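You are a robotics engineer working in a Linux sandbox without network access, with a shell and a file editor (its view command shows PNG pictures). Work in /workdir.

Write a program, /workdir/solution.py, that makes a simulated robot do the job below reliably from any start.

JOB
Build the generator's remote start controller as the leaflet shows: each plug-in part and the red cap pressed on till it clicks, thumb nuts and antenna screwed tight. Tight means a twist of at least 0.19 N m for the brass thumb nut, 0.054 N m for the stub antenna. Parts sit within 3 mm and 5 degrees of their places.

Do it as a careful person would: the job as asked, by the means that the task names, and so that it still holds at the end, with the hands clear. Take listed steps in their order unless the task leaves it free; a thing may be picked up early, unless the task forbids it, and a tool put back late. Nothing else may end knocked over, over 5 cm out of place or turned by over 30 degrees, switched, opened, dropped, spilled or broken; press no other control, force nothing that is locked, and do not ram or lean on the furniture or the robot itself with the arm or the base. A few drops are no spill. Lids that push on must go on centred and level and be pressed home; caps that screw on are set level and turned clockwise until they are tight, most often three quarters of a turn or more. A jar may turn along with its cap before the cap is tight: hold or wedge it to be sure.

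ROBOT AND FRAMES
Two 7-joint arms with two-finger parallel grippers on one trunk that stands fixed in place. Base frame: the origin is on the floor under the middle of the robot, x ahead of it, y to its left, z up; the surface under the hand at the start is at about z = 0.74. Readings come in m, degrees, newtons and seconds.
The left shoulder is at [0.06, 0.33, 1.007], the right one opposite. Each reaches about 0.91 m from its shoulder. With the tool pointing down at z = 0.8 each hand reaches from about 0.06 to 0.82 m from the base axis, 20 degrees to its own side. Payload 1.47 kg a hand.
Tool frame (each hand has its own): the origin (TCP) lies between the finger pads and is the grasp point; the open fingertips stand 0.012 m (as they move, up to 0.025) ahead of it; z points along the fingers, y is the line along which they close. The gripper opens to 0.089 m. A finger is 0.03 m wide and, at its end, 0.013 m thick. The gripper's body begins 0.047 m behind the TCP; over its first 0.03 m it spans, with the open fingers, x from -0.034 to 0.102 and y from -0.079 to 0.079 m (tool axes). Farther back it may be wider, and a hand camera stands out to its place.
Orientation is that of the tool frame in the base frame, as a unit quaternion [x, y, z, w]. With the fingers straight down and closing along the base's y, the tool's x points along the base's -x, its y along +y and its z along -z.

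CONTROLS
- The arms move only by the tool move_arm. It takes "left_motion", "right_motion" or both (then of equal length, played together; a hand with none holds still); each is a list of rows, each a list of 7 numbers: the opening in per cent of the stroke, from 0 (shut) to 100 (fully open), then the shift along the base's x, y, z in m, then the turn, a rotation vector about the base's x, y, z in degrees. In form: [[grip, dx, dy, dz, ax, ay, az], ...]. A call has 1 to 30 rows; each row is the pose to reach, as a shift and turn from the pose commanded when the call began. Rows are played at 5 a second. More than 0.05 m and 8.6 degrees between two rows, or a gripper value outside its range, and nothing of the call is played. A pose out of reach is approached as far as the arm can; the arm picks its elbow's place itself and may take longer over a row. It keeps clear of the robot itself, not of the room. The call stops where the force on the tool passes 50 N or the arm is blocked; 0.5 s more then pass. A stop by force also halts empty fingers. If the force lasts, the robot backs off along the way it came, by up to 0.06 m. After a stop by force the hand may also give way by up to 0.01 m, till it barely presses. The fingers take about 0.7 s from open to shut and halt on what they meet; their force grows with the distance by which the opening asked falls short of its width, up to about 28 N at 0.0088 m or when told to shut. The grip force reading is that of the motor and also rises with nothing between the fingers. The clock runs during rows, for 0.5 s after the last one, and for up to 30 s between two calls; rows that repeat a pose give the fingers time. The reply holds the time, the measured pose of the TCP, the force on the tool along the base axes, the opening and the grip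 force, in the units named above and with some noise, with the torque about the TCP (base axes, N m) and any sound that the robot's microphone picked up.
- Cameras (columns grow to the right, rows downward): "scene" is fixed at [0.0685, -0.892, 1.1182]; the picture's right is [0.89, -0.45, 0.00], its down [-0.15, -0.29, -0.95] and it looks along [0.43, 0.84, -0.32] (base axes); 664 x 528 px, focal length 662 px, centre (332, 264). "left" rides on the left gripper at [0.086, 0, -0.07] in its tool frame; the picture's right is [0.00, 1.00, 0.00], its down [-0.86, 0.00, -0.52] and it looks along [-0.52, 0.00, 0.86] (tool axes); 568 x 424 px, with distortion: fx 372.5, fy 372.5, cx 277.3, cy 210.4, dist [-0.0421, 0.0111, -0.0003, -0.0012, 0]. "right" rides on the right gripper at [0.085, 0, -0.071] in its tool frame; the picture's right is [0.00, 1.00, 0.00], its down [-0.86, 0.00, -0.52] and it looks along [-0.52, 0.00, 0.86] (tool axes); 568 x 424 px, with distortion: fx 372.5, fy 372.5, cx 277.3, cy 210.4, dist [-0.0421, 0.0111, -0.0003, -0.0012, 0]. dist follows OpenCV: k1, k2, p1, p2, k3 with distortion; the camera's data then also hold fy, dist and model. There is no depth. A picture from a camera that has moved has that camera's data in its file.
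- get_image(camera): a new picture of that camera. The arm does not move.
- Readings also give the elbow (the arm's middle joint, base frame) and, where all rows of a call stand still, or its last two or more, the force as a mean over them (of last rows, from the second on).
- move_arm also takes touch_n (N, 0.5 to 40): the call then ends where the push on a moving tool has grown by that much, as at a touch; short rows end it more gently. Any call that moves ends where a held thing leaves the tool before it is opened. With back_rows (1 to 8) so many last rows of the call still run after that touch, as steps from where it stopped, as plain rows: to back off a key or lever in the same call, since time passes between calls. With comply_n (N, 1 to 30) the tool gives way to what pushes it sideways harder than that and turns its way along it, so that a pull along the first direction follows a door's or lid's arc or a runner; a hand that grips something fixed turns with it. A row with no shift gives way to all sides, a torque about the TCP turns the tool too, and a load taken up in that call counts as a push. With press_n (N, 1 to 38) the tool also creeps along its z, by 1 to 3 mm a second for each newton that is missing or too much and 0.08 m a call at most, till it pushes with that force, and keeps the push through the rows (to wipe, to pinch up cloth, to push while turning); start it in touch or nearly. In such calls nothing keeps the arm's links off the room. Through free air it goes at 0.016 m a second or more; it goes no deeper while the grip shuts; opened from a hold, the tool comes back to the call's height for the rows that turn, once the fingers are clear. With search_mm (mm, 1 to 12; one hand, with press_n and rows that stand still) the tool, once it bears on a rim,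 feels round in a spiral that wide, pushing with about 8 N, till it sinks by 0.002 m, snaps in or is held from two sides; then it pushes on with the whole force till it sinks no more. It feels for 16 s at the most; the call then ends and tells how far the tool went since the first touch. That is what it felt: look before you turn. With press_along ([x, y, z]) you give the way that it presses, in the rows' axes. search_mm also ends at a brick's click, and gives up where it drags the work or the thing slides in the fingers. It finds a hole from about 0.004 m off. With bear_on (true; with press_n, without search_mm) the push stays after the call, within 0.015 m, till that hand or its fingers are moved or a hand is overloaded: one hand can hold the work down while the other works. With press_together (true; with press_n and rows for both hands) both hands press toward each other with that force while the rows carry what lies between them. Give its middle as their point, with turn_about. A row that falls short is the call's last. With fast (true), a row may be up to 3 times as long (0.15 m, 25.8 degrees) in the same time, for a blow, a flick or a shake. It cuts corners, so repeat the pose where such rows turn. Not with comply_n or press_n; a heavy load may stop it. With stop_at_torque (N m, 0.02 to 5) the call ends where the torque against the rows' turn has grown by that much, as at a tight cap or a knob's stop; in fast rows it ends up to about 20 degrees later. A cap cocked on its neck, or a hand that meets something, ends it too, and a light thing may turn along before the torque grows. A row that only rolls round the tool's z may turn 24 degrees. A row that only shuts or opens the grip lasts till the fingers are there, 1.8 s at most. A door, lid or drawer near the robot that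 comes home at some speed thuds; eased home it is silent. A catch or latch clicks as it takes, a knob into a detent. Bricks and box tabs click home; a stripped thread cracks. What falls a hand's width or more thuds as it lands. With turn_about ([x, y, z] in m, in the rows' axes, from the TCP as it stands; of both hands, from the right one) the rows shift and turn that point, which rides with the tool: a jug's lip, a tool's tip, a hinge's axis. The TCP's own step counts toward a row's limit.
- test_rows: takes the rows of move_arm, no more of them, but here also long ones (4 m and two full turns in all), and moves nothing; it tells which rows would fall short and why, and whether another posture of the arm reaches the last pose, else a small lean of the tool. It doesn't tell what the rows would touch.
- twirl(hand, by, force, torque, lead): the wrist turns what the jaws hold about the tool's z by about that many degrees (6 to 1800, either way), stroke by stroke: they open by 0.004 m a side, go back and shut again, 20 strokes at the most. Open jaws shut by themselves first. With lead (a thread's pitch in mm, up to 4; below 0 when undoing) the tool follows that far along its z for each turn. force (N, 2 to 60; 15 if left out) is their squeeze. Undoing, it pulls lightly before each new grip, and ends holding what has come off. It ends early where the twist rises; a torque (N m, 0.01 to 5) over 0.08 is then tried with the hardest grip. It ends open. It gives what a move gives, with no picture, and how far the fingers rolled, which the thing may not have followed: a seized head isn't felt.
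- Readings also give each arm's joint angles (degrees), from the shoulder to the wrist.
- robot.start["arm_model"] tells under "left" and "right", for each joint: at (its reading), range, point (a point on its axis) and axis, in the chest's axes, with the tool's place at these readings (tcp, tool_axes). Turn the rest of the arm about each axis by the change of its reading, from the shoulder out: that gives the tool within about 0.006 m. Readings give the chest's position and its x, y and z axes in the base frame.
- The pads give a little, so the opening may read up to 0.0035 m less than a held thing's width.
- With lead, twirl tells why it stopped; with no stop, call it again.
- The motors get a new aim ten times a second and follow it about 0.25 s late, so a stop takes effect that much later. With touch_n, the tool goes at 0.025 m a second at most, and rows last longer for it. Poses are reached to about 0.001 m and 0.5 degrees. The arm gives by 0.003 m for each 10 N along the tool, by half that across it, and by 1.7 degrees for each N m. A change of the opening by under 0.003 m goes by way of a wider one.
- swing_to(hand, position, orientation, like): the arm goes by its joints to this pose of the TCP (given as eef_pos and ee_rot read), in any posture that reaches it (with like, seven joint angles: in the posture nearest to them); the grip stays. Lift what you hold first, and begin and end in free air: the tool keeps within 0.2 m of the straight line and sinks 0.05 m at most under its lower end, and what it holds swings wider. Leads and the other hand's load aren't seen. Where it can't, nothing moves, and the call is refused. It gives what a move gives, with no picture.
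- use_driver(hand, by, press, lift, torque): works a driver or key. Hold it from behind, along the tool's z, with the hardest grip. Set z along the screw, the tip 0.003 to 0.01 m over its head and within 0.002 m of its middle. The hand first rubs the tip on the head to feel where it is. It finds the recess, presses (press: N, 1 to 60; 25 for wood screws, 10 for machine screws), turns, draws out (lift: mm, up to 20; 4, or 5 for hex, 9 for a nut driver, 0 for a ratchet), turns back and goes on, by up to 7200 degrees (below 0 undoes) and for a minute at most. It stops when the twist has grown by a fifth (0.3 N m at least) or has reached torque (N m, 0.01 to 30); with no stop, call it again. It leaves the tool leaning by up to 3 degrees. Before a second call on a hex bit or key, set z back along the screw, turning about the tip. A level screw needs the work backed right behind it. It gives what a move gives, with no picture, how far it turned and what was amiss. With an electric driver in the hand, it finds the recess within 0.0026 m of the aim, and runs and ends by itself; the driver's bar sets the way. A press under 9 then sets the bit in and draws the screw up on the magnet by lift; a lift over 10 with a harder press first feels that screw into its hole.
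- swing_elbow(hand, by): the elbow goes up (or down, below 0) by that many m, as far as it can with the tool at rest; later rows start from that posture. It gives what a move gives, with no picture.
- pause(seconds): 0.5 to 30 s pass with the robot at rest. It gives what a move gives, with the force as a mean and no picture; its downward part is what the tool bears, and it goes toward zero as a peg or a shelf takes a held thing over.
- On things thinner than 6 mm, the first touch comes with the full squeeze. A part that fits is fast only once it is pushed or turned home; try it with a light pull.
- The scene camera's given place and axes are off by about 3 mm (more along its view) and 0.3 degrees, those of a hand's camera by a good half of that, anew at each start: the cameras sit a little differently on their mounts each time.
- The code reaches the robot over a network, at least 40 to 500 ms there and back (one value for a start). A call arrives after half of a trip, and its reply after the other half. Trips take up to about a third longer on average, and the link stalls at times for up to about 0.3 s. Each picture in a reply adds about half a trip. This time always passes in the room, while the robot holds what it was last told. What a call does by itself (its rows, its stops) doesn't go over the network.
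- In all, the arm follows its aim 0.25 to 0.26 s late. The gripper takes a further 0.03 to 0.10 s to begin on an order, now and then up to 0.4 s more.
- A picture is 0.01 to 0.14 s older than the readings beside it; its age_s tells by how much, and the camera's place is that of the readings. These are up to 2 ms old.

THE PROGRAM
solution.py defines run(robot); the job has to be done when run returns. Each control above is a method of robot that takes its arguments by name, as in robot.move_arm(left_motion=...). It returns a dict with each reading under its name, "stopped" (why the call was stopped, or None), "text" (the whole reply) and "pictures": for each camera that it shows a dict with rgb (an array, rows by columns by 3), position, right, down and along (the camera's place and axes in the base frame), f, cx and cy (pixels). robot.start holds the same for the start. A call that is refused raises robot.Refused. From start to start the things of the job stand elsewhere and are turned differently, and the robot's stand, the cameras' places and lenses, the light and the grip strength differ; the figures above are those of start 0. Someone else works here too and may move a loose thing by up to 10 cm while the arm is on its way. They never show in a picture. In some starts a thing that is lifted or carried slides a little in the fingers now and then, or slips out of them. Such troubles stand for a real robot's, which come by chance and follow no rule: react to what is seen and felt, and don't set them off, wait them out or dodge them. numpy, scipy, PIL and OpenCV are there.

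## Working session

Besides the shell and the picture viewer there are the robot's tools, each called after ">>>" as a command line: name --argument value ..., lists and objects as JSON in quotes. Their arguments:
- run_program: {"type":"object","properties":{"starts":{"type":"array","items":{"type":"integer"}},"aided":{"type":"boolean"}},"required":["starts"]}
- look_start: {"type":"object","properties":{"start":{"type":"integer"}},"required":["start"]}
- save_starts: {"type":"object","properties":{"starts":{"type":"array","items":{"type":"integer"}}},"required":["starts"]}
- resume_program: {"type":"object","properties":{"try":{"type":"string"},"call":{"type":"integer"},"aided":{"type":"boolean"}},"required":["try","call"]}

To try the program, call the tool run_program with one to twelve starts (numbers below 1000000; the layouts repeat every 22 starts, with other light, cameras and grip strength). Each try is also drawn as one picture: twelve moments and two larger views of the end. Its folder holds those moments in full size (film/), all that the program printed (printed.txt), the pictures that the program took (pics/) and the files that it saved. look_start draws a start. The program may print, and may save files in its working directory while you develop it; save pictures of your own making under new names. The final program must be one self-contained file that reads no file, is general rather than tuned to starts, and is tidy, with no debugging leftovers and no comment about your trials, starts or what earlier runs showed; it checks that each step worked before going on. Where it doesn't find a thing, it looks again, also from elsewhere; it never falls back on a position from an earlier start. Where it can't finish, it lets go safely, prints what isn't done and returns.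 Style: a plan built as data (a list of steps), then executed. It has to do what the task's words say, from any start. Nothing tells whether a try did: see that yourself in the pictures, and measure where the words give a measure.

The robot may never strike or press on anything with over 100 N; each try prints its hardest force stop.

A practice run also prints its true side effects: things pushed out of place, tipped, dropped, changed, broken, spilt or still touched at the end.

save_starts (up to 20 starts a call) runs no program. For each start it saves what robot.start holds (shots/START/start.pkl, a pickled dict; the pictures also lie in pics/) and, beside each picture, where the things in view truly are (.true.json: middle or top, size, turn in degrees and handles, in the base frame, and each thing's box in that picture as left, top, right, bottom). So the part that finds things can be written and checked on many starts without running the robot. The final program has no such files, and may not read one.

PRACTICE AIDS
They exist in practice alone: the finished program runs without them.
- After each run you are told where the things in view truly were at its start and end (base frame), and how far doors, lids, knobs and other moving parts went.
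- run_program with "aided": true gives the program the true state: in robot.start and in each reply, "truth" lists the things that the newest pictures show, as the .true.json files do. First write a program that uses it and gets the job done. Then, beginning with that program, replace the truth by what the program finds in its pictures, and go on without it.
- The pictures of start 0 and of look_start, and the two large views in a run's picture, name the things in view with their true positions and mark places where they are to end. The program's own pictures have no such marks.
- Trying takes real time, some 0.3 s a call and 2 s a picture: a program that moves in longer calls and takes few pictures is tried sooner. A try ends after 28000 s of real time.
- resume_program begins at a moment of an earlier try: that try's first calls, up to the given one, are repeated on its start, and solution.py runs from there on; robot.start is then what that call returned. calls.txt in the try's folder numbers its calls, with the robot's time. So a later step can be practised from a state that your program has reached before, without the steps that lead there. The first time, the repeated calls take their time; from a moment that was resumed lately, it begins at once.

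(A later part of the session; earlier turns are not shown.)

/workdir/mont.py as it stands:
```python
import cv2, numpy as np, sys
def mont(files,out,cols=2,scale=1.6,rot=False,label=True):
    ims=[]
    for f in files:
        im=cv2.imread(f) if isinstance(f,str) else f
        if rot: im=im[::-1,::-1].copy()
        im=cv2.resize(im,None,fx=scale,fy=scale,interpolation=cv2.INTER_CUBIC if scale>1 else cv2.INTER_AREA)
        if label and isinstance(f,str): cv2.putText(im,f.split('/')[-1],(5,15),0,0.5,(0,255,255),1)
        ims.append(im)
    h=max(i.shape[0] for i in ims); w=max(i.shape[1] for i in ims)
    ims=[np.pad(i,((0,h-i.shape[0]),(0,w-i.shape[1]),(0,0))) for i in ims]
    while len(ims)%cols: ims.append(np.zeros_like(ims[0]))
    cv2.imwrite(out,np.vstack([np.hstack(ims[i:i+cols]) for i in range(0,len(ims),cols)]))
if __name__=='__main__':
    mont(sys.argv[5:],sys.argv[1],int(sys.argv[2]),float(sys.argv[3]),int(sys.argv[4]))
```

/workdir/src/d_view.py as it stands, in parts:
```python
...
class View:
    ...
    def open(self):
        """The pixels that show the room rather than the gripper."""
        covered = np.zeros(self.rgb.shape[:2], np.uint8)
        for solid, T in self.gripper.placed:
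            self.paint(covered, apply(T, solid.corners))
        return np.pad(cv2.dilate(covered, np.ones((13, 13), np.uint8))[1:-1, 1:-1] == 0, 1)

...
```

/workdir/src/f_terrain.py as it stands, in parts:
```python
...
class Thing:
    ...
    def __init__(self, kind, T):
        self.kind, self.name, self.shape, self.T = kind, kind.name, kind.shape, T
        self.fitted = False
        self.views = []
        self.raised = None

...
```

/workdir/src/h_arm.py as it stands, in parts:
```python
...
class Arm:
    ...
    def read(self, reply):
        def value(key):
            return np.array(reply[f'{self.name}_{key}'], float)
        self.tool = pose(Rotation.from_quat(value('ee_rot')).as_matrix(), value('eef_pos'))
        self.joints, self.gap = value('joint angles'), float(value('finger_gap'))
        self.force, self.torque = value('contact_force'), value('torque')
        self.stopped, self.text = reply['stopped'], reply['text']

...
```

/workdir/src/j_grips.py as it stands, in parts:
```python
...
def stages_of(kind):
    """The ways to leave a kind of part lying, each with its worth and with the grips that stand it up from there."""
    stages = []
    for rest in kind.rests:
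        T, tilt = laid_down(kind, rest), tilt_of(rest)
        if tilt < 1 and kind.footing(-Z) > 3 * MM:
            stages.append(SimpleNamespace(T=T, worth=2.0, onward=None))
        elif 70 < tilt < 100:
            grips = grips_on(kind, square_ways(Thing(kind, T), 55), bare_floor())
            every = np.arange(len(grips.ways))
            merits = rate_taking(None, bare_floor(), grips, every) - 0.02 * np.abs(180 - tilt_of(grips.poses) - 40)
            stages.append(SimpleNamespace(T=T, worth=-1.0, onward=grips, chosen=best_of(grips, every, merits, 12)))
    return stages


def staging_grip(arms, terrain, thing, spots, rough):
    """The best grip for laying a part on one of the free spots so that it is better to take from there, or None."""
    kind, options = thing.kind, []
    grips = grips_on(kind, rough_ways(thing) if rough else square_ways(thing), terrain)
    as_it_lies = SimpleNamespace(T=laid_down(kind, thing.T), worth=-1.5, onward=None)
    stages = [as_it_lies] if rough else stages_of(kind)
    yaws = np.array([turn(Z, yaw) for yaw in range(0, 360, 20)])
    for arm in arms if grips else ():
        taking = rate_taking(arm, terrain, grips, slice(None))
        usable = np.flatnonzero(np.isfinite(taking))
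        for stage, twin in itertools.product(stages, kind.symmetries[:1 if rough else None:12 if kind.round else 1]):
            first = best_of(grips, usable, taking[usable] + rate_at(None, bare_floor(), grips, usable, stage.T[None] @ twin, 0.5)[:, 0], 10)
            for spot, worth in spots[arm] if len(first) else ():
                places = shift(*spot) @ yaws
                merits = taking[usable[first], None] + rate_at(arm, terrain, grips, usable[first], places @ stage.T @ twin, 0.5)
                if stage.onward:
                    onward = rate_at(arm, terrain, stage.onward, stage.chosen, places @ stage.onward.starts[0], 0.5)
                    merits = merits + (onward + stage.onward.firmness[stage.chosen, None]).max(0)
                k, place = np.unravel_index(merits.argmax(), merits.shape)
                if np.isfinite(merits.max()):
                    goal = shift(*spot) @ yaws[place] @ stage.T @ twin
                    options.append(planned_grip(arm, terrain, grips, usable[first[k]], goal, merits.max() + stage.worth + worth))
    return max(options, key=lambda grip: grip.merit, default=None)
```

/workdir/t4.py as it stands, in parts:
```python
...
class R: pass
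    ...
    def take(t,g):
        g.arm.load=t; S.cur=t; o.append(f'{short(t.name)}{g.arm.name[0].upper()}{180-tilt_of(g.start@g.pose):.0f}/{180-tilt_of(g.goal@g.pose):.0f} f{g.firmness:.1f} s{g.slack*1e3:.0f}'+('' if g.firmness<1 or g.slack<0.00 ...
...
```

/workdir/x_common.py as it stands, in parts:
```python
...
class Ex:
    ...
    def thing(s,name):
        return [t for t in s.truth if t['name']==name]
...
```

```bash
cd /workdir; cat src/n_job.py x_dev.py t4.py dev.py
```

```text
# ---------------------------------------------------------------- the job

# action: how the thing goes on; host and seat (mm): where; entry (mm): how far above its seat it first meets the host;
# lean: how far the tool may lean on it; torque (N m): how tight it is screwed
Step = collections.namedtuple('Step', 'action kind host seat entry lean torque', defaults=(0, None))

PLAN = [
    Step('set_on', BOARD, BASE, (0, 0, POST_TOP), 19),
    *[Step('screw', NUT, BASE, (a * BOARD_STUD, 0, POST_TOP + BOARD_TOP), 17, torque=0.27) for a in SIDES],
    *[Step('plug', FUSES[colour], BOARD, (x, 0, SOCKET_TOP), 11.2, 55) for colour, x in FUSE_X.items()],
    *[Step('plug', BLOCKS[colour], BOARD, (x, FRONT_Y, SOCKET_TOP), 7.6, 15) for colour, x in BLOCK_X.items()],
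    *[Step('plug', MODULES[colour], BOARD, (x, FRONT_Y, SOCKET_TOP), 7.2, 15) for colour, x in MODULE_X.items()],
    *[Step('plug', RELAY, BOARD, (x, RELAY_Y, SOCKET_TOP), 8, 15) for x in RELAY_X],
    Step('set_on', COVER, BASE, (0, 0, PLATE_TOP), 21, 35),
    *[Step('screw', NUT, BASE, (a * EAR_STUD, 0, PLATE_TOP + EAR_TOP), 17, torque=0.27) for a in SIDES],
    Step('plug', CAP, COVER, (*CAP_STEM, 75), 10, 10),
    Step('screw', ANTENNA, COVER, (*ANTENNA_STUD, 72.8), 11, torque=0.085),
]


class Job(Hands):
    """Carries out the steps of the plan."""
    TRIES = 6
    THREAD = 7 * MM

    def seat(self, step):
        return self.the(step.host).T @ shift(*np.multiply(step.seat, MM))

    def goals(self, step):
        """The poses in which the thing may be let go."""
        return shift(z=self.THREAD * (step.kind is NUT) + 2 * MM * step.kind.large) @ self.seat(step) @ step.kind.symmetries

    def choose(self, kind):
        """The loose thing of a kind that is the easiest to take; it is looked for if none is known."""
        for stops in (self.SWEEP, self.SECOND_SWEEP, None):
            things = [thing for thing in self.things if thing.kind is kind and not thing.fitted]
            if things:
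                return min(things, key=lambda thing: tilt_of(thing.T) / 100 + distance(thing.T, self.the(BASE).T))
            if stops:
                self.search_everywhere(stops)
        raise Trouble(f'no {kind.name} was found')

    def in_the_way(self, step):
        """The loose parts that lie where a step needs room."""
        if step.action == 'plug' and step.kind is not CAP:
            return [thing for thing in self.neighbours(Thing(step.kind, self.seat(step)), 0.015) if thing.kind is not step.kind]
        return [thing for thing in self.neighbours(Thing(step.kind, self.seat(step)), 0.02) if thing.kind is not step.kind
                and thing.centre[2] > self.seat(step)[2, 3] - 0.03]

    def fetch(self, step):
        """Clears the seat and takes the thing, after laying it better if need be; returns the grip."""
        for _ in range(16):
            blockers = self.in_the_way(step)
            thing = blockers[0] if blockers else self.choose(step.kind)
            self.inspect(thing)
            if blockers:
                self.set_aside(thing)
            elif thing.kind is step.kind:
                grip = self.plan_direct(thing, step)
                if grip:
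                    self.take(thing, grip)
                    return grip
                if thing.kind.large:
                    raise Trouble(f'the {thing.name} is out of reach')
                self.set_aside(thing)
        raise Trouble(f'the {step.kind.name} could not be laid so as to be gripped')

    def plan_direct(self, thing, step):
        if any(self.lies_on(other, thing) for other in self.neighbours(thing, 3 * MM)) and not thing.kind.large:
            return None
        arms = [arm for arm in self.arms if arm.side * thing.centre[1] > -0.2]
        grip = direct_grip(arms, self.terrain(thing), thing, self.goals(step), step.lean)
        return grip if grip and grip.firmness > 0.45 else None

    def aim(self, step, grip):
        """Brings the load just over its seat, measuring both on the way; returns the pose that it is to take."""
        arm, host = grip.arm, self.the(step.host)
        spin = pose((inv(self.seat(step)) @ grip.goal)[:3, :3])
        clear = max(step.entry * MM + 0.008, 0.025)
        if step.kind is COVER:
            clear = 0.065
        self.bring(arm, shift(z=clear + 0.012) @ self.seat(step) @ spin)
        arm.move(shift(z=clear) @ self.seat(step) @ spin @ inv(arm.hold), speed=0.08, rest=1)
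        view = arm.picture()
        self.check_load(arm)
        self.measure_hold(arm, view)
        self.refit_level(host, [view])
        goal = self.seat(step) @ spin
        arm.settle(shift(z=step.entry * MM + 0.003) @ goal @ inv(arm.hold), speed=0.06)
        return goal

    def height(self, arm, goal):
        """How far the load is above a pose."""
        self.check_load(arm)
        return arm.load.T[2, 3] - goal[2, 3]

    def lower(self, arm, goal, touch):
        arm.move(shift(z=-0.003) @ goal @ inv(arm.hold), speed=0.015, touch_n=touch)

    def set_on(self, step, grip):
        """Lowers the board or the cover over its studs."""
        arm, goal = grip.arm, self.aim(step, grip)
        self.lower(arm, goal, 4)
        if self.height(arm, goal) > 2.5 * MM:
            arm.press(10, search_mm=4)
        if self.height(arm, goal) > 2.5 * MM:
            raise Trouble(f'the {step.kind.name} did not go over its studs')
        thing = arm.load
        self.release(arm, 3 * MM)
        thing.T = goal
        self.inspect(thing)
        return thing

    def plug(self, step, grip):
        """Presses a part into its socket till it clicks."""
        arm, goal = grip.arm, self.aim(step, grip)
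        arm.clicked = False
        self.lower(arm, goal, 3)
        if not arm.clicked:
            arm.press(30, search_mm=4)
        if not arm.clicked:
            raise Trouble(f'the {step.kind.name} did not click')
        thing = arm.load
        self.release(arm, 2 * MM)
        thing.T = goal
        return thing

    def roll_range(self, arm, tool, width):
        """How many degrees the open fingers can roll either way from a pose: counter-clockwise and clockwise."""
        terrain, limits = self.terrain(), []
        for side in (1, -1):
            angles = np.arange(0, 100, 2)
            tools = np.array([nudge(tool, [0, 0, 0, 0, 0, math.radians(side * a)]) for a in angles])
            free = terrain.room(apply(tools, finger_sweep(width, 2)), 3, FINE) > 1.9 * MM
            free &= terrain.room(apply(tools, palm_outline(width)), 1, (3,)) > 2.9 * MM
            free &= np.abs(arm.joints[6] - side * angles) < 165
            limits.append(angles[max(np.argmin(np.r_[free, False]) - 1, 0)])
        return limits

    def screw(self, step, grip):
        """Sets a nut or the antenna on its stud and turns it tight."""
        arm, goal = grip.arm, self.aim(step, grip)
        self.lower(arm, goal, 3)
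        if self.height(arm, goal) > self.THREAD + 2.5 * MM:
            arm.press(8, search_mm=3)
        if self.height(arm, goal) > self.THREAD + 2.5 * MM:
            raise Trouble(f'the {step.kind.name} did not go over its stud')
        thing, width = arm.load, arm.gap
        tool = pose(align(arm.tool[:3, 2], -Z) @ arm.tool[:3, :3], arm.tool[:3, 3])
        tool[:2, 3] = (goal @ inv(arm.hold))[:2, 3]
        back, forth = self.roll_range(arm, tool, round(width / MM))
        wide, squeeze = width + 5 * MM, width - 4 * MM
        rolled = lambda degrees: nudge(tool, [0, 0, 0, 0, 0, math.radians(degrees)])
        arm.move(rolled(-forth), stop_at_torque=0.1)
        arm.set_opening(wide)
        span = back + forth
        rolls = np.linspace(0, -math.radians(span), 1 + math.ceil(span / 23))
        angles = np.r_[rolls, rolls[-1], rolls[::-1]]
        openings = np.where(np.arange(len(angles)) <= len(rolls), squeeze, wide)
        repeats = 30 // len(angles)
        for _ in range(math.ceil(13 * 360 / span / repeats)):
            arm.move(rolled(back))
            arm.play(np.tile(angles[:, None] * np.r_[0, 0, 0, Z], (repeats, 1)), np.tile(openings, repeats), stop_at_torque=0.37 * step.torque)
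            if arm.stopped:
                break
        for _ in range(5):
            arm.set_opening(wide)
            arm.move(rolled(min(back, 20) - 2))
            arm.call('twirl', hand=arm.name, by=min(span, 40) - 6, force=15, torque=step.torque)
            if 'rose to the torque' in arm.text:
                break
        else:
            raise Trouble(f'the {step.kind.name} did not get tight')
        arm.load, thing.T = None, goal
        arm.set_opening(wide)
        self.withdraw(arm)
        return thing

    def recover(self, trouble):
        """Gets the hands empty and clear after some trouble, and looks for what has gone missing."""
        for arm in self.arms:
            if arm.tool[2, 3] < self.table + 0.2:
                self.withdraw(arm)
            if arm.load:
                self.check_load(arm)
                self.lay_load_down(arm)
        if isinstance(trouble, Lost):
            self.things.remove(trouble.thing)
            self.search_around(np.r_[trouble.thing.centre[:2], self.table])

    def lay_load_down(self, arm):
        thing = arm.load
        spot = self.free_spots(arm, thing)[0][0]
        self.put_down(arm, shift(*spot) @ laid_down(thing.kind, thing.T))

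    def carry_out(self, step):
        trouble = None
        for _ in range(self.TRIES):
            try:
                if trouble:
                    self.recover(trouble)
                getattr(self, step.action)(step, self.fetch(step)).fitted = True
                return
            except Trouble as next_trouble:
                trouble = next_trouble
                print(f'{step.kind.name}: {trouble}')
        raise trouble

# ======================= development harness
import time,json,os,pickle,traceback
cv2.setNumThreads(1)
LOG=open('log.txt','w')
T0=time.time()
def log(*a):
    print(*a,file=LOG,flush=True)
np.set_printoptions(precision=4,suppress=True,linewidth=200)
START=int(os.getcwd().split('start')[-1].split('_')[0]) if 'start' in os.getcwd() else 0
KINDS={k.name:k for k in [BOARD,COVER,RELAY,NUT,CAP,ANTENNA,*FUSES.values(),*BLOCKS.values(),*MODULES.values()]}
class Spy:
    """logs every call"""
    def __init__(s,robot):
        s.robot=robot; s.Refused=robot.Refused; s.start=robot.start; s.n=0; s.truths=[]; s.truth=robot.start.get('truth'); s.pics=[]; s.last=robot.start
    def __getattr__(s,name):
        f=getattr(s.robot,name)
        def g(**kw):
            s.n+=1
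            h=kw.get('hand') or kw.get('camera') or ('left' if 'left_motion' in kw else 'right')
            if h=='scene': h='right'
            try: r=f(**kw)
            except s.Refused as e:
                log(s.n,name,'REFUSED',e); raise
            if name!='get_image': s.last=r
            extra=[l for l in r['text'].split('\n') if l.strip() and not l.startswith(('left_','right_','chest','time_s','left j','right j'))]
            opts={k:(np.round(v,3).tolist() if not isinstance(v,(str,bool)) else v) for k,v in kw.items() if 'motion' not in k and k not in('hand','camera','position','orientation','like')}
            rows=kw.get(h+'_motion')
            if rows: opts['n']=len(rows); opts['to']=[round(rows[-1][0])]+np.round(np.array(rows[-1][1:])*[1e3,1e3,1e3,1,1,1],1).tolist()
            if name=='get_image':
                log(s.n,'pic',h[0])
                s.pics.append((s.n,h,s.last[h+'_finger_gap']))
                if r.get('truth') is not None: s.truth=r['truth']; s.truths.append((s.n,r['truth']))
            else:
                log(s.n,name[:5],h[0],r['time_s'],opts or '','p',(np.array(r[h+'_eef_pos'])*1e3).round(1).tolist(),'F',list(r[h+'_contact_force']),'T',list(r[h+'_torque']),'g',round(r[h+'_finger_gap']*1e3,1),r[h+'_grasp_force'],*[e.replace('the commanded pose now lies on the row\'s line, as far along as the tool got','').replace('the force on the tool changed by as much as was asked','TOUCH') for e in extra])
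            return r
        return g
def saved_truth():
    th={}
    for c in ['scene','left','right']:
        for t in json.load(open(f'/workdir/shots/{START%22}/pics/000_{c}.true.json'))['things']: th[(t['name'],tuple(t['centre']))]=t
    return list(th.values())
def rough_world(st):
    """things from the saved truth, upright guesses"""
    for t in saved_truth():
        k=KINDS[t['name']]
        R=rot(Z,t['yaw'])@rot(Y,t['tilt'])
        st.things.append(Thing(k,pose(R,t['centre'])@shift(*-k.shape.middle)))
    cover=[t for t in st.things if t.kind is COVER][0]
    c=cover.centre
    base=Thing(BASE,pose(rot(Z,-90),(c[0]-0.235,c[1],0.74)))
    st.things+=[base,Thing(LEAFLET,pose(rot(Z,-90),(c[0]+0.10,c[1],0.74))),Thing(TRAY,base.T@shift(0.32,0.01))]
    return base
BYNAME={k.name:k for k in [BASE,TRAY,PEG_BOARD,LEAFLET,BOARD,COVER,*PARTS]}
def mm(T): return (step_between(np.eye(4),T)*np.r_[[1000]*3,[57.3]*3]).round(2).tolist()
def save(S,spy,tag):
    st=dict(n=spy.n,table=S.table,things=[(t.name,t.T,t.fitted) for t in S.things],start=spy.first,
            arms=[(a.camera.fix,a.camera.balance,a.camera.room,a.mount,a.opening,S.things.index(a.load) if a.load else None,a.hold) for a in S.arms])
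    pickle.dump(st,open(f'/workdir/states/{START}_{tag}.pkl','wb')); log('SAVED',tag,'call',spy.n); print('saved',tag,spy.n)
def restore(robot,tag,cls):
    st=pickle.load(open(f'/workdir/states/{START}_{tag}.pkl','rb'))
    spy=Spy(robot); now=spy.start; spy.start=spy.first=st['start']; S=cls(spy); spy.n=st['n']
    S.table=st['table']; S.things=[]
    for n,T,f in st['things']: S.things.append(Thing(BYNAME[n],T)); S.things[-1].fitted=f
    r=robot.pause(seconds=0.5); spy.n+=1; spy.last=r
    for a,(fix,bal,room,mount,op,load,hold) in zip(S.arms,st['arms']):
        a.camera.fix,a.camera.balance,a.camera.room,a.mount,a.opening,a.hold=fix,bal,room,mount,op,hold
        a.camera.materials=material_densities(bal); a.load=None if load is None else S.things[load]; a.read(r)
    return spy,S
def known_world(robot,cls):
    spy=Spy(robot); spy.first=robot.start; S=cls(spy); C=pickle.load(open('/workdir/cal.pkl','rb'))[START]
    S.table=0.74
    S.things=[Thing(BYNAME[n],T) for n,T in C['things']+pickle.load(open('/workdir/parts.pkl','rb'))[START]]
    for a in S.arms:
        a.camera.fix,a.camera.balance=C[a.name][1:]
        learn_colours(a.camera,[View(robot.start['pictures'][a.name],a.camera)])
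    return spy,S
def seat(kind,k=0):
    if kind is RELAY: return shift(RELAY_X[k]*MM,RELAY_Y*MM,SOCKET_TOP*MM)
    for D,Xs,y in ((FUSES,FUSE_X,0),(BLOCKS,BLOCK_X,FRONT_Y),(MODULES,MODULE_X,FRONT_Y)):
        for c,kk in D.items():
            if kk is kind: return shift(Xs[c]*MM,y*MM,SOCKET_TOP*MM)
def shot(view,things,tag,scale=2):
    im=cv2.resize(view.rgb[...,::-1],None,fx=scale,fy=scale,interpolation=cv2.INTER_CUBIC)
    for k,t in enumerate(things):
        s,T=t.shape,t.T
        seen=s.edges_seen(apply(inv(T),view.eye)); P=s.edges.points[seen]; d=s.edges.spans[seen]*0.25
        ok=view.shows(apply(T,P))
        a=(view.project(apply(T,P-d))+0.5)*scale-0.5; b=(view.project(apply(T,P+d))+0.5)*scale-0.5
        for p,q in zip(a[ok],b[ok]): cv2.line(im,tuple((p*16).astype(int)),tuple((q*16).astype(int)),(255,255,0) if k==0 else (255,0,255),1,cv2.LINE_AA,4)
    cv2.imwrite(f'o_{tag}.jpg',im[::-1,::-1])
exec(open('dev.py').read())
from multiprocessing import Pool
class R: pass
def short(n): return ''.join(w[0] for w in n.split())
def one(st):
    r=R(); r.start=pickle.load(open(f'shots/{st}/start.pkl','rb')); S=Job(r)
    S.things=[Thing(BYNAME[n],T) for n,T in pickle.load(open('cal.pkl','rb'))[st]['things']+pickle.load(open('parts.pkl','rb'))[st]]
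    o=[]; t0=time.time()
    S.inspect=lambda t:None
    def take(t,g):
        g.arm.load=t; S.cur=t; o.append(f'{short(t.name)}{g.arm.name[0].upper()}{180-tilt_of(g.start@g.pose):.0f}/{180-tilt_of(g.goal@g.pose):.0f} f{g.firmness:.1f} s{g.slack*1e3:.0f}'+('' if g.firmness<1 or g.slack<0.003 else '*'))
    def put(a,goal): a.load.T=goal; a.load=None; o[-1]=o[-1].rstrip('*')+f'>{tilt_of(goal):.0f}'
    S.take,S.put_down=take,put
    for step in PLAN:
        if not [t for t in S.things if t.kind is step.kind and not t.fitted]: o.append('missing '+step.kind.name); continue
        try:
            g=S.fetch(step); t=g.arm.load; t.T=S.seat(step); t.fitted=True; g.arm.load=None
        except Trouble as e: o.append('!!! '+str(e)); t=S.choose(step.kind); t.T=S.seat(step); t.fitted=True
    print(st,' | '.join(x for x in o if not x.endswith('*') or x[:2]=='cc'),round(time.time()-t0),flush=True)
with Pool(2) as p: out=p.map(one,[int(a) for a in sys.argv[1:]] or range(22),1)
import json,glob,pickle,time,sys,os
os.environ['OMP_NUM_THREADS']=os.environ['OPENBLAS_NUM_THREADS']='1'
for _f in sorted(glob.glob('/workdir/src/[a-y]_*.py')): exec(compile(open(_f).read(),_f,'exec'))
cv2.setNumThreads(1)
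from mont import mont
np.set_printoptions(precision=3,suppress=True,linewidth=170)
MOUNT0=pose(np.array([[0,1,0],[-0.8563,0,-0.5166],[-0.5166,0,0.8563]]).T,(0.086,0,-0.07))
def load_view(f,cam,gap=89):
    p=json.load(open(f[:-4]+'.json')); p['rgb']=cv2.imread(f)[...,::-1]
    v=View(p,cam); v.name=f
    if 'scene' not in f:
        T=v.stated@inv(MOUNT0); v.gripper=Hull([(s,T) for s in fingers_shape(round(gap)).solids+knuckles(gap)])
    return v
def load_run(d,start=False):
    cams={h:Camera() for h in('left','right')}
    return [load_view(f,cams[f[:-4].split('_')[-1]]) for f in sorted(glob.glob(d+'/pics/*.png')) if 'scene' not in f and (start or '/000_' not in f)],cams
def truth(st):
    th={}
    for c in ['scene','left','right']:
        for t in json.load(open(f'/workdir/shots/{st%22}/pics/000_{c}.true.json'))['things']: th[(t['name'],tuple(t['centre']))]=t
    return list(th.values())
def showfix(c): return step_between(np.eye(4),c.fix)*np.r_[[1000]*3,[57.3]*3]
def ortho(view,T,xr,yr,z=0,res=0.25,grid=10):
    xs=np.arange(xr[0],xr[1],res); ys=np.arange(yr[1],yr[0],-res)
    P=np.stack(np.broadcast_arrays(xs[None],ys[:,None],z),-1)*MM
    uv=view.project(apply(T,P.reshape(-1,3))).reshape(len(ys),len(xs),2)
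    im=cv2.remap(view.rgb,uv.astype(np.float32),None,cv2.INTER_CUBIC)[...,::-1].copy()
    if grid:
        for x in range(int(np.ceil(xr[0]/grid))*grid,xr[1],grid):
            u=int((x-xr[0])/res)
            for y in range(int(np.ceil(yr[0]/grid))*grid,yr[1],grid):
                cv2.drawMarker(im,(u,int((yr[1]-y)/res)),(255,0,255),cv2.MARKER_CROSS,4)
                if x==0: cv2.putText(im,str(y),(2,int((yr[1]-y)/res)+4),0,0.35,(0,255,255))
            cv2.putText(im,str(x),(u-8,10),0,0.35,(0,255,255))
    return im
def overlay(view,items,scale=3,half=None,centre=None,gamma=0.8):
    im=view.rgb[...,::-1]; o=np.zeros(2)
    if half:
        s,T=items[0]; c=view.project(apply(T,s.middle) if centre is None else centre); o=np.round(c-half)
        im=cv2.warpAffine(np.ascontiguousarray(im),np.array([[1,0,-o[0]],[0,1,-o[1]]]),(2*half,2*half))
    im=cv2.resize(im,None,fx=scale,fy=scale,interpolation=cv2.INTER_CUBIC)
    im=(255*(im/255.)**gamma).astype('uint8')
    for k,(s,T) in enumerate(items):
        seen=s.edges_seen(apply(inv(T),view.eye))
        P=s.edges.points[seen]; d=s.edges.spans[seen]*0.3
        ok=apply(inv(view.place)@T,P)[:,2]>0.02
        a=(view.project(apply(T,P-d))-o+0.5)*scale-0.5; b=(view.project(apply(T,P+d))-o+0.5)*scale-0.5
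        for p,q in zip(a[ok],b[ok]):
            if np.abs(p).max()<5000 and np.abs(q).max()<5000: cv2.line(im,tuple((p*16).astype(int)),tuple((q*16).astype(int)),(255,255,0) if k==0 else (255,0,255),1,cv2.LINE_AA,4)
    return np.ascontiguousarray(im[::-1,::-1])
def sdir(st): return (glob.glob(f'/workdir/runs/009_start{st}')+glob.glob(f'/workdir/runs/010_start{st}'))[0]
def survey(st):
    d=sdir(st); cams={h:Camera() for h in('left','right')}
    V={h:[load_view(f,cams[h]) for f in sorted(glob.glob(d+f'/pics/*{h}.png'))] for h in cams}
    data=pickle.load(open(d+'/data.pkl','rb'))
    th={(t['name'],tuple(t['centre'])):t for n,ts in data['truths'] for t in ts}
    for t in truth(st): th[(t['name'],tuple(t['centre']))]=t
    return V,cams,list(th.values())
BYNAME={k.name:k for k in [BASE,TRAY,PEG_BOARD,LEAFLET,BOARD,COVER,*PARTS]}
def scene(st):
    C=pickle.load(open('/workdir/cal.pkl','rb'))
    V,cams,th=survey(st)
    for h in cams: cams[h].fix,cams[h].balance=C[st][h][1:]; learn_colours(cams[h],V[h])
    things=[Thing(BYNAME[n],T) for n,T in C[st]['things']]
    return V,cams,th,things
```

View /workdir/start0/pics/000_scene.png

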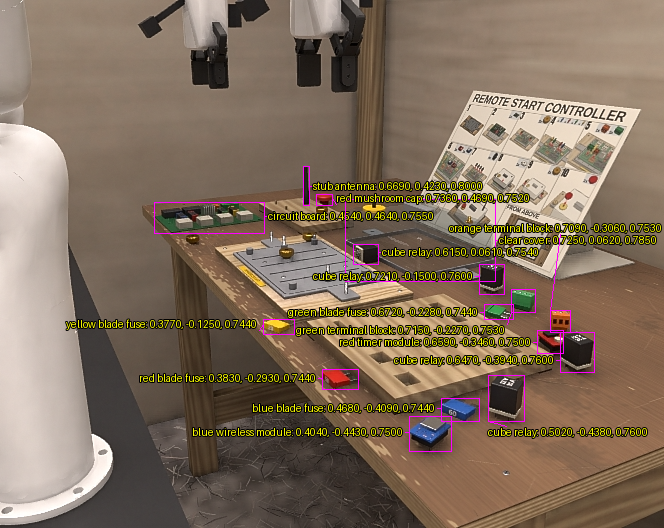

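```bash
cd /workdir; cat fake.py; ls v | head -80; ls runs
```

```text
# a kinematic stand-in for the robot, to catch slips of the pen before a real try
import pickle,sys,os,numpy as np,runpy
st=int(sys.argv[1]); d=f'/tmp/fake_start{st}'; os.makedirs(d,exist_ok=True); os.chdir(d)
S=runpy.run_path('/workdir/solution.py'); globals().update({k:v for k,v in S.items() if not k.startswith('__')})
class Fake:
    class Refused(Exception): pass
    def __init__(s):
        s.start=pickle.load(open(f'/workdir/shots/{st}/start.pkl','rb')); s.a={h:Arm(s,h) for h in('left','right')}; s.t=0
    def rep(s):
        r=dict(stopped=None,text='',time_s=round(s.t,1))
        for h,a in s.a.items():
            r.update({h+'_eef_pos':a.tool[:3,3],h+'_ee_rot':Rotation.from_matrix(a.tool[:3,:3]).as_quat(),h+'_joint angles':a.joints,h+'_finger_gap':a.gap,h+'_contact_force':[0,0,0],h+'_torque':[0,0,0],h+'_grasp_force':0})
        return r
    def move_arm(s,left_motion=None,right_motion=None,**kw):
        for h,m in(('left',left_motion),('right',right_motion)):
            if m:
                assert len(m)<=30
                a=s.a[h]; T0=a.tool
                for r in m:
                    a.tool=nudge(T0,np.r_[r[1:4],np.radians(r[4:])]); q,ok=a.kinematics.inverse(a.tool[None],a.joints,10); a.joints=q[0]
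                a.gap=r[0]/100*STROKE; s.t+=0.2*len(m)+0.7
        return s.rep()
    def swing_to(s,hand,position,orientation,like):
        a=s.a[hand]; a.tool=pose(Rotation.from_quat(orientation).as_matrix(),position); s.t+=1.2+np.abs(a.joints-like).max()/50; a.joints=np.array(like); return s.rep()
    def twirl(s,**kw): return s.rep()
    def pause(s,**kw): return s.rep()
    def get_image(s,camera):
        p=dict(s.start['pictures'][camera]); T=s.a[camera].tool@s.a[camera].mount
        p.update(position=T[:3,3],right=T[:3,0],down=T[:3,1],along=T[:3,2]); return dict(text='',pictures={camera:p})
S['run'](Fake())
a.jpg
a.png
b.png
leaf.png
m0.png
m16.png
m21.png
m9.png
sc0.png
sc1.png
sc2.png
sc3.png
003_start0
004_start0
004_start1
004_start17
004_start3
005_start0
005_start16
005_start17
005_start19
005_start20
005_start21
006_start22
006_start44
006_start66
006_start88
007_start44
007_start66
008_start0
008_start17
009_start0
009_start1
009_start10
009_start17
009_start2
009_start3
009_start4
009_start5
009_start6
009_start7
009_start8
009_start9
010_start11
010_start12
010_start13
010_start14
010_start15
010_start16
010_start18
010_start19
010_start20
010_start21
011_start13
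011_start15
011_start3
011_start7
012_start3
013_start3
014_start3
015_start3
016_start3
017_start3
018_start3
```

```bash
cd /workdir; python3 - <<'E'
import re
p='src/j_grips.py'; s=open(p).read()
s=s.replace("stages.append(SimpleNamespace(T=T, worth=2.0, onward=None))","stages.append(SimpleNamespace(T=T, worth=3.2, onward=None))")
s=s.replace("merits = merits + (onward + stage.onward.firmness[stage.chosen, None]).max(0)","merits = merits + (onward + stage.onward.firmness[stage.chosen, None]).max(0) - thing.moves")
open(p,'w').write(s)
p='src/f_terrain.py'; s=open(p).read()
s=s.replace("        self.fitted = False\n","        self.fitted = False\n        self.moves = 0\n")
open(p,'w').write(s)
p='src/m_hands.py'; s=open(p).read()
s=s.replace("        if grip:\n            self.take(thing, grip)\n","        if grip:\n            thing.moves += 1\n            self.take(thing, grip)\n")
open(p,'w').write(s)
E
timeout 570 python3 t4.py 0 1 2 3 4 5 6 7 8 9 10 11
```

```text
1 btnR0/0 f1.7 s6>0 | ybfR52/35 f0.5 s6 | gbfR0/0 f1.1 s6>90 | gbfR50/40 f0.6 s6 | rbfR57/30 f0.6 s6 | bbfL42/45 f0.9 s6 | otbR30/60 f1.5 s6>0 | btnL10/30 f1.5 s6>0 | ccL5/5 f1.7 s6* 19
0 btnR0/0 f1.7 s6>0 | btnL0/0 f1.7 s6>0 | ybfL62/25 f0.5 s6 | gbfR2/2 f1.4 s6>87 | gbfR2/2 f1.4 s6>87 | gbfR2/2 f1.4 s6>87 | gbfR2/2 f1.4 s6>87 | gbfR2/2 f1.4 s6>87 | gbfR2/2 f1.4 s6>87 | gbfR2/2 f1.4 s6>87 | gbfR2/2 f1.4 s6>87 | gbfR2/2 f1.4 s6>87 | gbfR2/2 f1.4 s6>87 | gbfR2/2 f1.4 s6>87 | gbfR2/2 f1.4 s6>87 | gbfR2/2 f1.4 s6>87 | gbfR2/2 f1.4 s6>87 | gbfR2/2 f1.4 s6>87 | gbfR2/2 f1.4 s6>87 | !!! the green blade fuse could not be laid so as to be gripped | rbfR3/3 f1.1 s6>87 | rbfR47/40 f0.5 s6 | bbfR0/0 f0.8 s2>87 | bbfR37/50 f0.7 s6 | otbR0/0 f1.7 s6>90 | otbR30/60 f1.5 s6>0 | crL0/0 f1.4 s6>90 | crL30/60 f1.5 s6>0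 | ccL5/5 f1.7 s6* 35
2 btnR0/0 f1.7 s6>0 | ybfR0/0 f0.4 s6>87 | ybfR42/45 f0.9 s6 | gbfR2/2 f1.4 s6>87 | gbfR2/2 f1.4 s6>87 | gbfR2/2 f1.4 s6>87 | gbfR2/2 f1.4 s6>87 | gbfR2/2 f1.4 s6>87 | gbfR2/2 f1.4 s6>87 | gbfR2/2 f1.4 s6>87 | gbfR2/2 f1.4 s6>87 | gbfR2/2 f1.4 s6>87 | gbfR2/2 f1.4 s6>87 | gbfR2/2 f1.4 s6>87 | gbfR2/2 f1.4 s6>87 | gbfR2/2 f1.4 s6>87 | gbfR2/2 f1.4 s6>87 | gbfR2/2 f1.4 s6>87 | gbfR2/2 f1.4 s6>87 | !!! the green blade fuse could not be laid so as to be gripped | rbfR57/30 f0.6 s6 | bbfR57/30 f0.6 s6 | gtbL0/0 f1.6 s6>90 | gtbL30/60 f1.3 s6>0 | otbR0/0 f1.7 s2>90 | otbR30/60 f1.5 s6>0 | crR30/60 f1.4 s6>0 | ccR5/5 f1.7 s6* | btnL10/10 f1.6 s6>0 | btnL6/30 f1.6 s6>0 34
3 btnL10/10 f1.6 s6>0 | btnL20/20 f1.6 s6>0 | ybfR2/2 f1.3 s6>87 | ybfR37/50 f0.5 s6 | gbfR2/2 f1.3 s3>87 | gbfR62/25 f0.6 s6 | rbfR47/40 f0.6 s2 | bbfR57/30 f0.6 s6 | otbR0/0 f1.4 s6>90 | otbR30/60 f1.5 s6>0 | rtmR10/60 f1.6 s6>0 | crR0/0 f1.1 s6>90 | crR30/60 f1.4 s6>0 | rmcL0/0 f1.7 s6>0 | ccL20/20 f1.6 s6* 22
4 btnR0/0 f1.7 s6>0 | ybfR3/3 f1.2 s6>87 | ybfR37/50 f0.5 s6 | gbfR37/50 f0.6 s6 | rbfR37/50 f0.5 s6 | bbfR37/50 f0.6 s3 | ccL5/5 f1.7 s6* 14
5 btnR0/0 f1.7 s6>0 | rtmR0/0 f1.7 s6>0 | ybfL42/45 f0.9 s6 | gbfR57/30 f0.6 s6 | rbfR52/35 f0.5 s6 | bbfR0/0 f0.8 s6>87 | bbfR62/25 f0.6 s6 | gtbR5/5 f1.6 s6>90 | gtbR30/60 f1.5 s6>0 | crR30/60 f1.5 s6>0 | ccL0/0 f1.7 s6* | btnL36/0 f0.7 s3 | btnL0/0 f1.7 s6>180 | btnL0/0 f1.6 s6>180 | btnL0/0 f1.6 s6>180 | btnL0/0 f1.6 s6>180 | btnL0/0 f1.6 s6>180 | btnL0/0 f1.6 s6>180 | btnL0/0 f1.6 s6>180 | btnL0/0 f1.6 s6>180 | btnL0/0 f1.6 s6>180 | btnL0/0 f1.6 s6>180 | btnL0/0 f1.6 s6>180 | btnL0/0 f1.6 s6>180 | btnL0/0 f1.6 s6>180 | btnL0/0 f1.6 s6>180 | btnL0/0 f1.6 s6>180 | btnL0/0 f1.6 s6>180 | !!! the brass thumb nut could not be laid so as to be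 gripped 43
7 crR0/0 f1.7 s6>0 | btnL10/10 f1.6 s6>0 | ybfR0/0 f0.7 s5>87 | ybfR62/25 f0.6 s6 | gbfL47/40 f0.6 s6 | rbfR32/55 f0.7 s6 | bbfR37/50 f0.6 s6 | otbR15/15 f1.2 s6>90 | otbR30/60 f1.3 s6>0 | crR0/0 f1.4 s6>90 | crR30/60 f1.4 s6>0 | ccL20/20 f1.6 s6* | btnL17/30 f1.5 s3>0 | btnL16/20 f1.4 s6>0 24
8 btnR0/0 f1.7 s5>0 | crR0/0 f1.7 s6>0 | ybfR2/2 f1.3 s6>87 | ybfR37/50 f0.5 s6 | gbfR32/55 f0.9 s3 | rbfR2/2 f1.3 s6>87 | rbfR37/50 f0.5 s6 | bbfR37/50 f0.7 s6 | gtbR30/60 f0.6 s6>0 | rmcL0/0 f1.7 s6>0 | btnR17/30 f1.4 s6>0 | ccR5/5 f1.7 s6* | btnL6/30 f1.5 s3>0 28
6 btnR0/0 f1.7 s6>0 | crL5/5 f1.7 s6>0 | ybfR23/23 f0.5 s6>87 | ybfR37/50 f0.7 s6 | gbfR15/15 f0.5 s6>87 | gbfR2/2 f1.4 s6>87 | gbfR2/2 f1.4 s6>87 | gbfR2/2 f1.4 s6>87 | gbfR2/2 f1.4 s6>87 | gbfR2/2 f1.4 s6>87 | gbfR2/2 f1.4 s6>87 | gbfR2/2 f1.4 s6>87 | gbfR2/2 f1.4 s6>87 | gbfR2/2 f1.4 s6>87 | gbfR2/2 f1.4 s6>87 | gbfR2/2 f1.4 s6>87 | gbfR2/2 f1.4 s6>87 | gbfR2/2 f1.4 s6>87 | gbfR2/2 f1.4 s6>87 | gbfR2/2 f1.4 s6>87 | !!! the green blade fuse could not be laid so as to be gripped | rbfR37/50 f0.6 s6 | bbfR32/55 f0.9 s5 | bwmR60/30 f0.8 s6>0 | crR5/5 f1.4 s6>90 | crR30/60 f1.4 s6>0 | ccR15/15 f1.6 s6* | btnL20/20 f1.6 s6>0 | btnL0/0 f1.7 s6>0 | btnL0/0 f1.7 s6>0 | btnL0/0 f1.7 s6>0 | btnL0/0 f1.7 s6>0 | btnL0/0 f1.7 s6>0 | btnL0/0 f1.7 s6>0 | btnL0/0 f1.7 s6>0 | btnL0/0 f1.7 s6>0 | btnL0/0 f1.7 s6>0 | btnL0/0 f1.7 s6>0 | btnL0/0 f1.7 s6>0 | btnL0/0 f1.7 s6>0 | btnL0/0 f1.7 s6>0 | btnL0/0 f1.7 s6>0 | btnL0/0 f1.7 s6>0 | btnL0/0 f1.7 s6>0 | !!! the brass thumb nut could not be laid so as to be gripped | saL0/0 f1.7 s6>0 | saL0/0 f1.7 s6>0 | saL0/0 f1.7 s6>0 | saL0/0 f1.7 s6>0 | saL0/0 f1.7 s6>0 | saL0/0 f1.7 s6>0 | saL0/0 f1.7 s6>0 | saL0/0 f1.7 s6>0 | saL0/0 f1.7 s6>0 | saL0/0 f1.7 s6>0 | saL0/0 f1.7 s6>0 | saL0/0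 f1.7 s6>0 | saL0/0 f1.7 s6>0 | saL0/0 f1.7 s6>0 | saL0/0 f1.7 s6>0 | saL0/0 f1.7 s6>0 | !!! the stub antenna could not be laid so as to be gripped 144
10 btnR0/0 f1.7 s6>0 | rmcL0/0 f1.7 s6>0 | ybfL42/45 f0.8 s3 | gbfR2/2 f1.4 s6>87 | gbfR2/2 f1.4 s6>87 | gbfR2/2 f1.4 s6>87 | gbfR2/2 f1.4 s6>87 | gbfR2/2 f1.4 s6>87 | gbfR2/2 f1.4 s6>87 | gbfR2/2 f1.4 s6>87 | gbfR2/2 f1.4 s6>87 | gbfR2/2 f1.4 s6>87 | gbfR2/2 f1.4 s6>87 | gbfR2/2 f1.4 s6>87 | gbfR2/2 f1.4 s6>87 | gbfR2/2 f1.4 s6>87 | gbfR2/2 f1.4 s6>87 | gbfR2/2 f1.4 s6>87 | gbfR2/2 f1.4 s6>87 | !!! the green blade fuse could not be laid so as to be gripped | rbfR3/3 f1.2 s6>87 | rbfR47/40 f0.5 s6 | bbfR2/2 f1.0 s6>87 | bbfR37/50 f0.7 s6 | bwmR9/55 f1.5 s6>0 | crR0/0 f1.3 s6>90 | crR30/60 f1.4 s6>0 | ccL5/5 f1.7 s6* | btnL0/0 f1.6 s6>180 | btnL0/0 f1.6 s6>180 | btnL0/0 f1.6 s6>180 | btnL0/0 f1.6 s6>180 | btnL0/0 f1.6 s6>180 | btnL0/0 f1.6 s6>180 | btnL0/0 f1.6 s6>180 | btnL0/0 f1.6 s6>180 | btnL0/0 f1.6 s6>180 | btnL0/0 f1.6 s6>180 | btnL0/0 f1.6 s6>180 | btnL0/0 f1.6 s6>180 | btnL0/0 f1.6 s6>180 | btnL0/0 f1.6 s6>180 | btnL0/0 f1.6 s6>180 | btnL0/0 f1.6 s6>180 | !!! the brass thumb nut could not be laid so as to be gripped 54
9 btnR0/0 f1.7 s6>0 | crR0/0 f1.7 s5>0 | ybfR0/0 f0.9 s5>87 | ybfR62/25 f0.6 s6 | gbfR33/33 f0.1 s2>87 | gbfR42/45 f0.7 s6 | rbfR52/35 f0.8 s6 | bbfR62/25 f0.6 s6 | gtbR0/0 f1.6 s5>90 | gtbR30/60 f1.3 s6>0 | bwmR0/0 f1.5 s2 | crR0/0 f1.6 s6>90 | crR30/60 f1.4 s6>0 | crR30/60 f1.5 s6>0 | ccR5/5 f1.7 s6* | btnL30/60 f0.7 s6>0 | btnL0/0 f1.7 s6>0 | btnL0/0 f1.7 s6>0 | btnL0/0 f1.7 s6>0 | btnL0/0 f1.7 s6>0 | btnL0/0 f1.7 s6>0 | btnL0/0 f1.7 s6>0 | btnL0/0 f1.7 s6>0 | btnL0/0 f1.7 s6>0 | btnL0/0 f1.7 s6>0 | btnL0/0 f1.7 s6>0 | btnL0/0 f1.7 s6>0 | btnL0/0 f1.7 s6>0 | btnL0/0 f1.7 s6>0 | btnL0/0 f1.7 s6>0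 | btnL0/0 f1.7 s6>0 | !!! the brass thumb nut could not be laid so as to be gripped | saL0/0 f1.7 s6>0 | saL0/0 f1.7 s6>0 | saL0/0 f1.7 s6>0 | saL0/0 f1.7 s6>0 | saL0/0 f1.7 s6>0 | saL0/0 f1.7 s6>0 | saL0/0 f1.7 s6>0 | saL0/0 f1.7 s6>0 | saL0/0 f1.7 s6>0 | saL0/0 f1.7 s6>0 | saL0/0 f1.7 s6>0 | saL0/0 f1.7 s6>0 | saL0/0 f1.7 s6>0 | saL0/0 f1.7 s6>0 | saL0/0 f1.7 s6>0 | saL0/0 f1.7 s6>0 | !!! the stub antenna could not be laid so as to be gripped 137
11 btnR0/0 f1.7 s6>0 | btnL0/0 f1.7 s6>0 | btnL0/0 f1.6 s6>0 | crR0/0 f1.7 s6>0 | ybfR2/2 f1.3 s3>87 | ybfR52/35 f0.6 s6 | rbfR52/35 f0.6 s6 | bbfR32/55 f0.9 s6 | gtbR30/60 f0.9 s6>90 | gtbR30/60 f1.3 s6>0 | crR55/35 f1.5 s6>90 | crR30/60 f1.5 s6>0 | ccL20/20 f1.6 s6* 28
```

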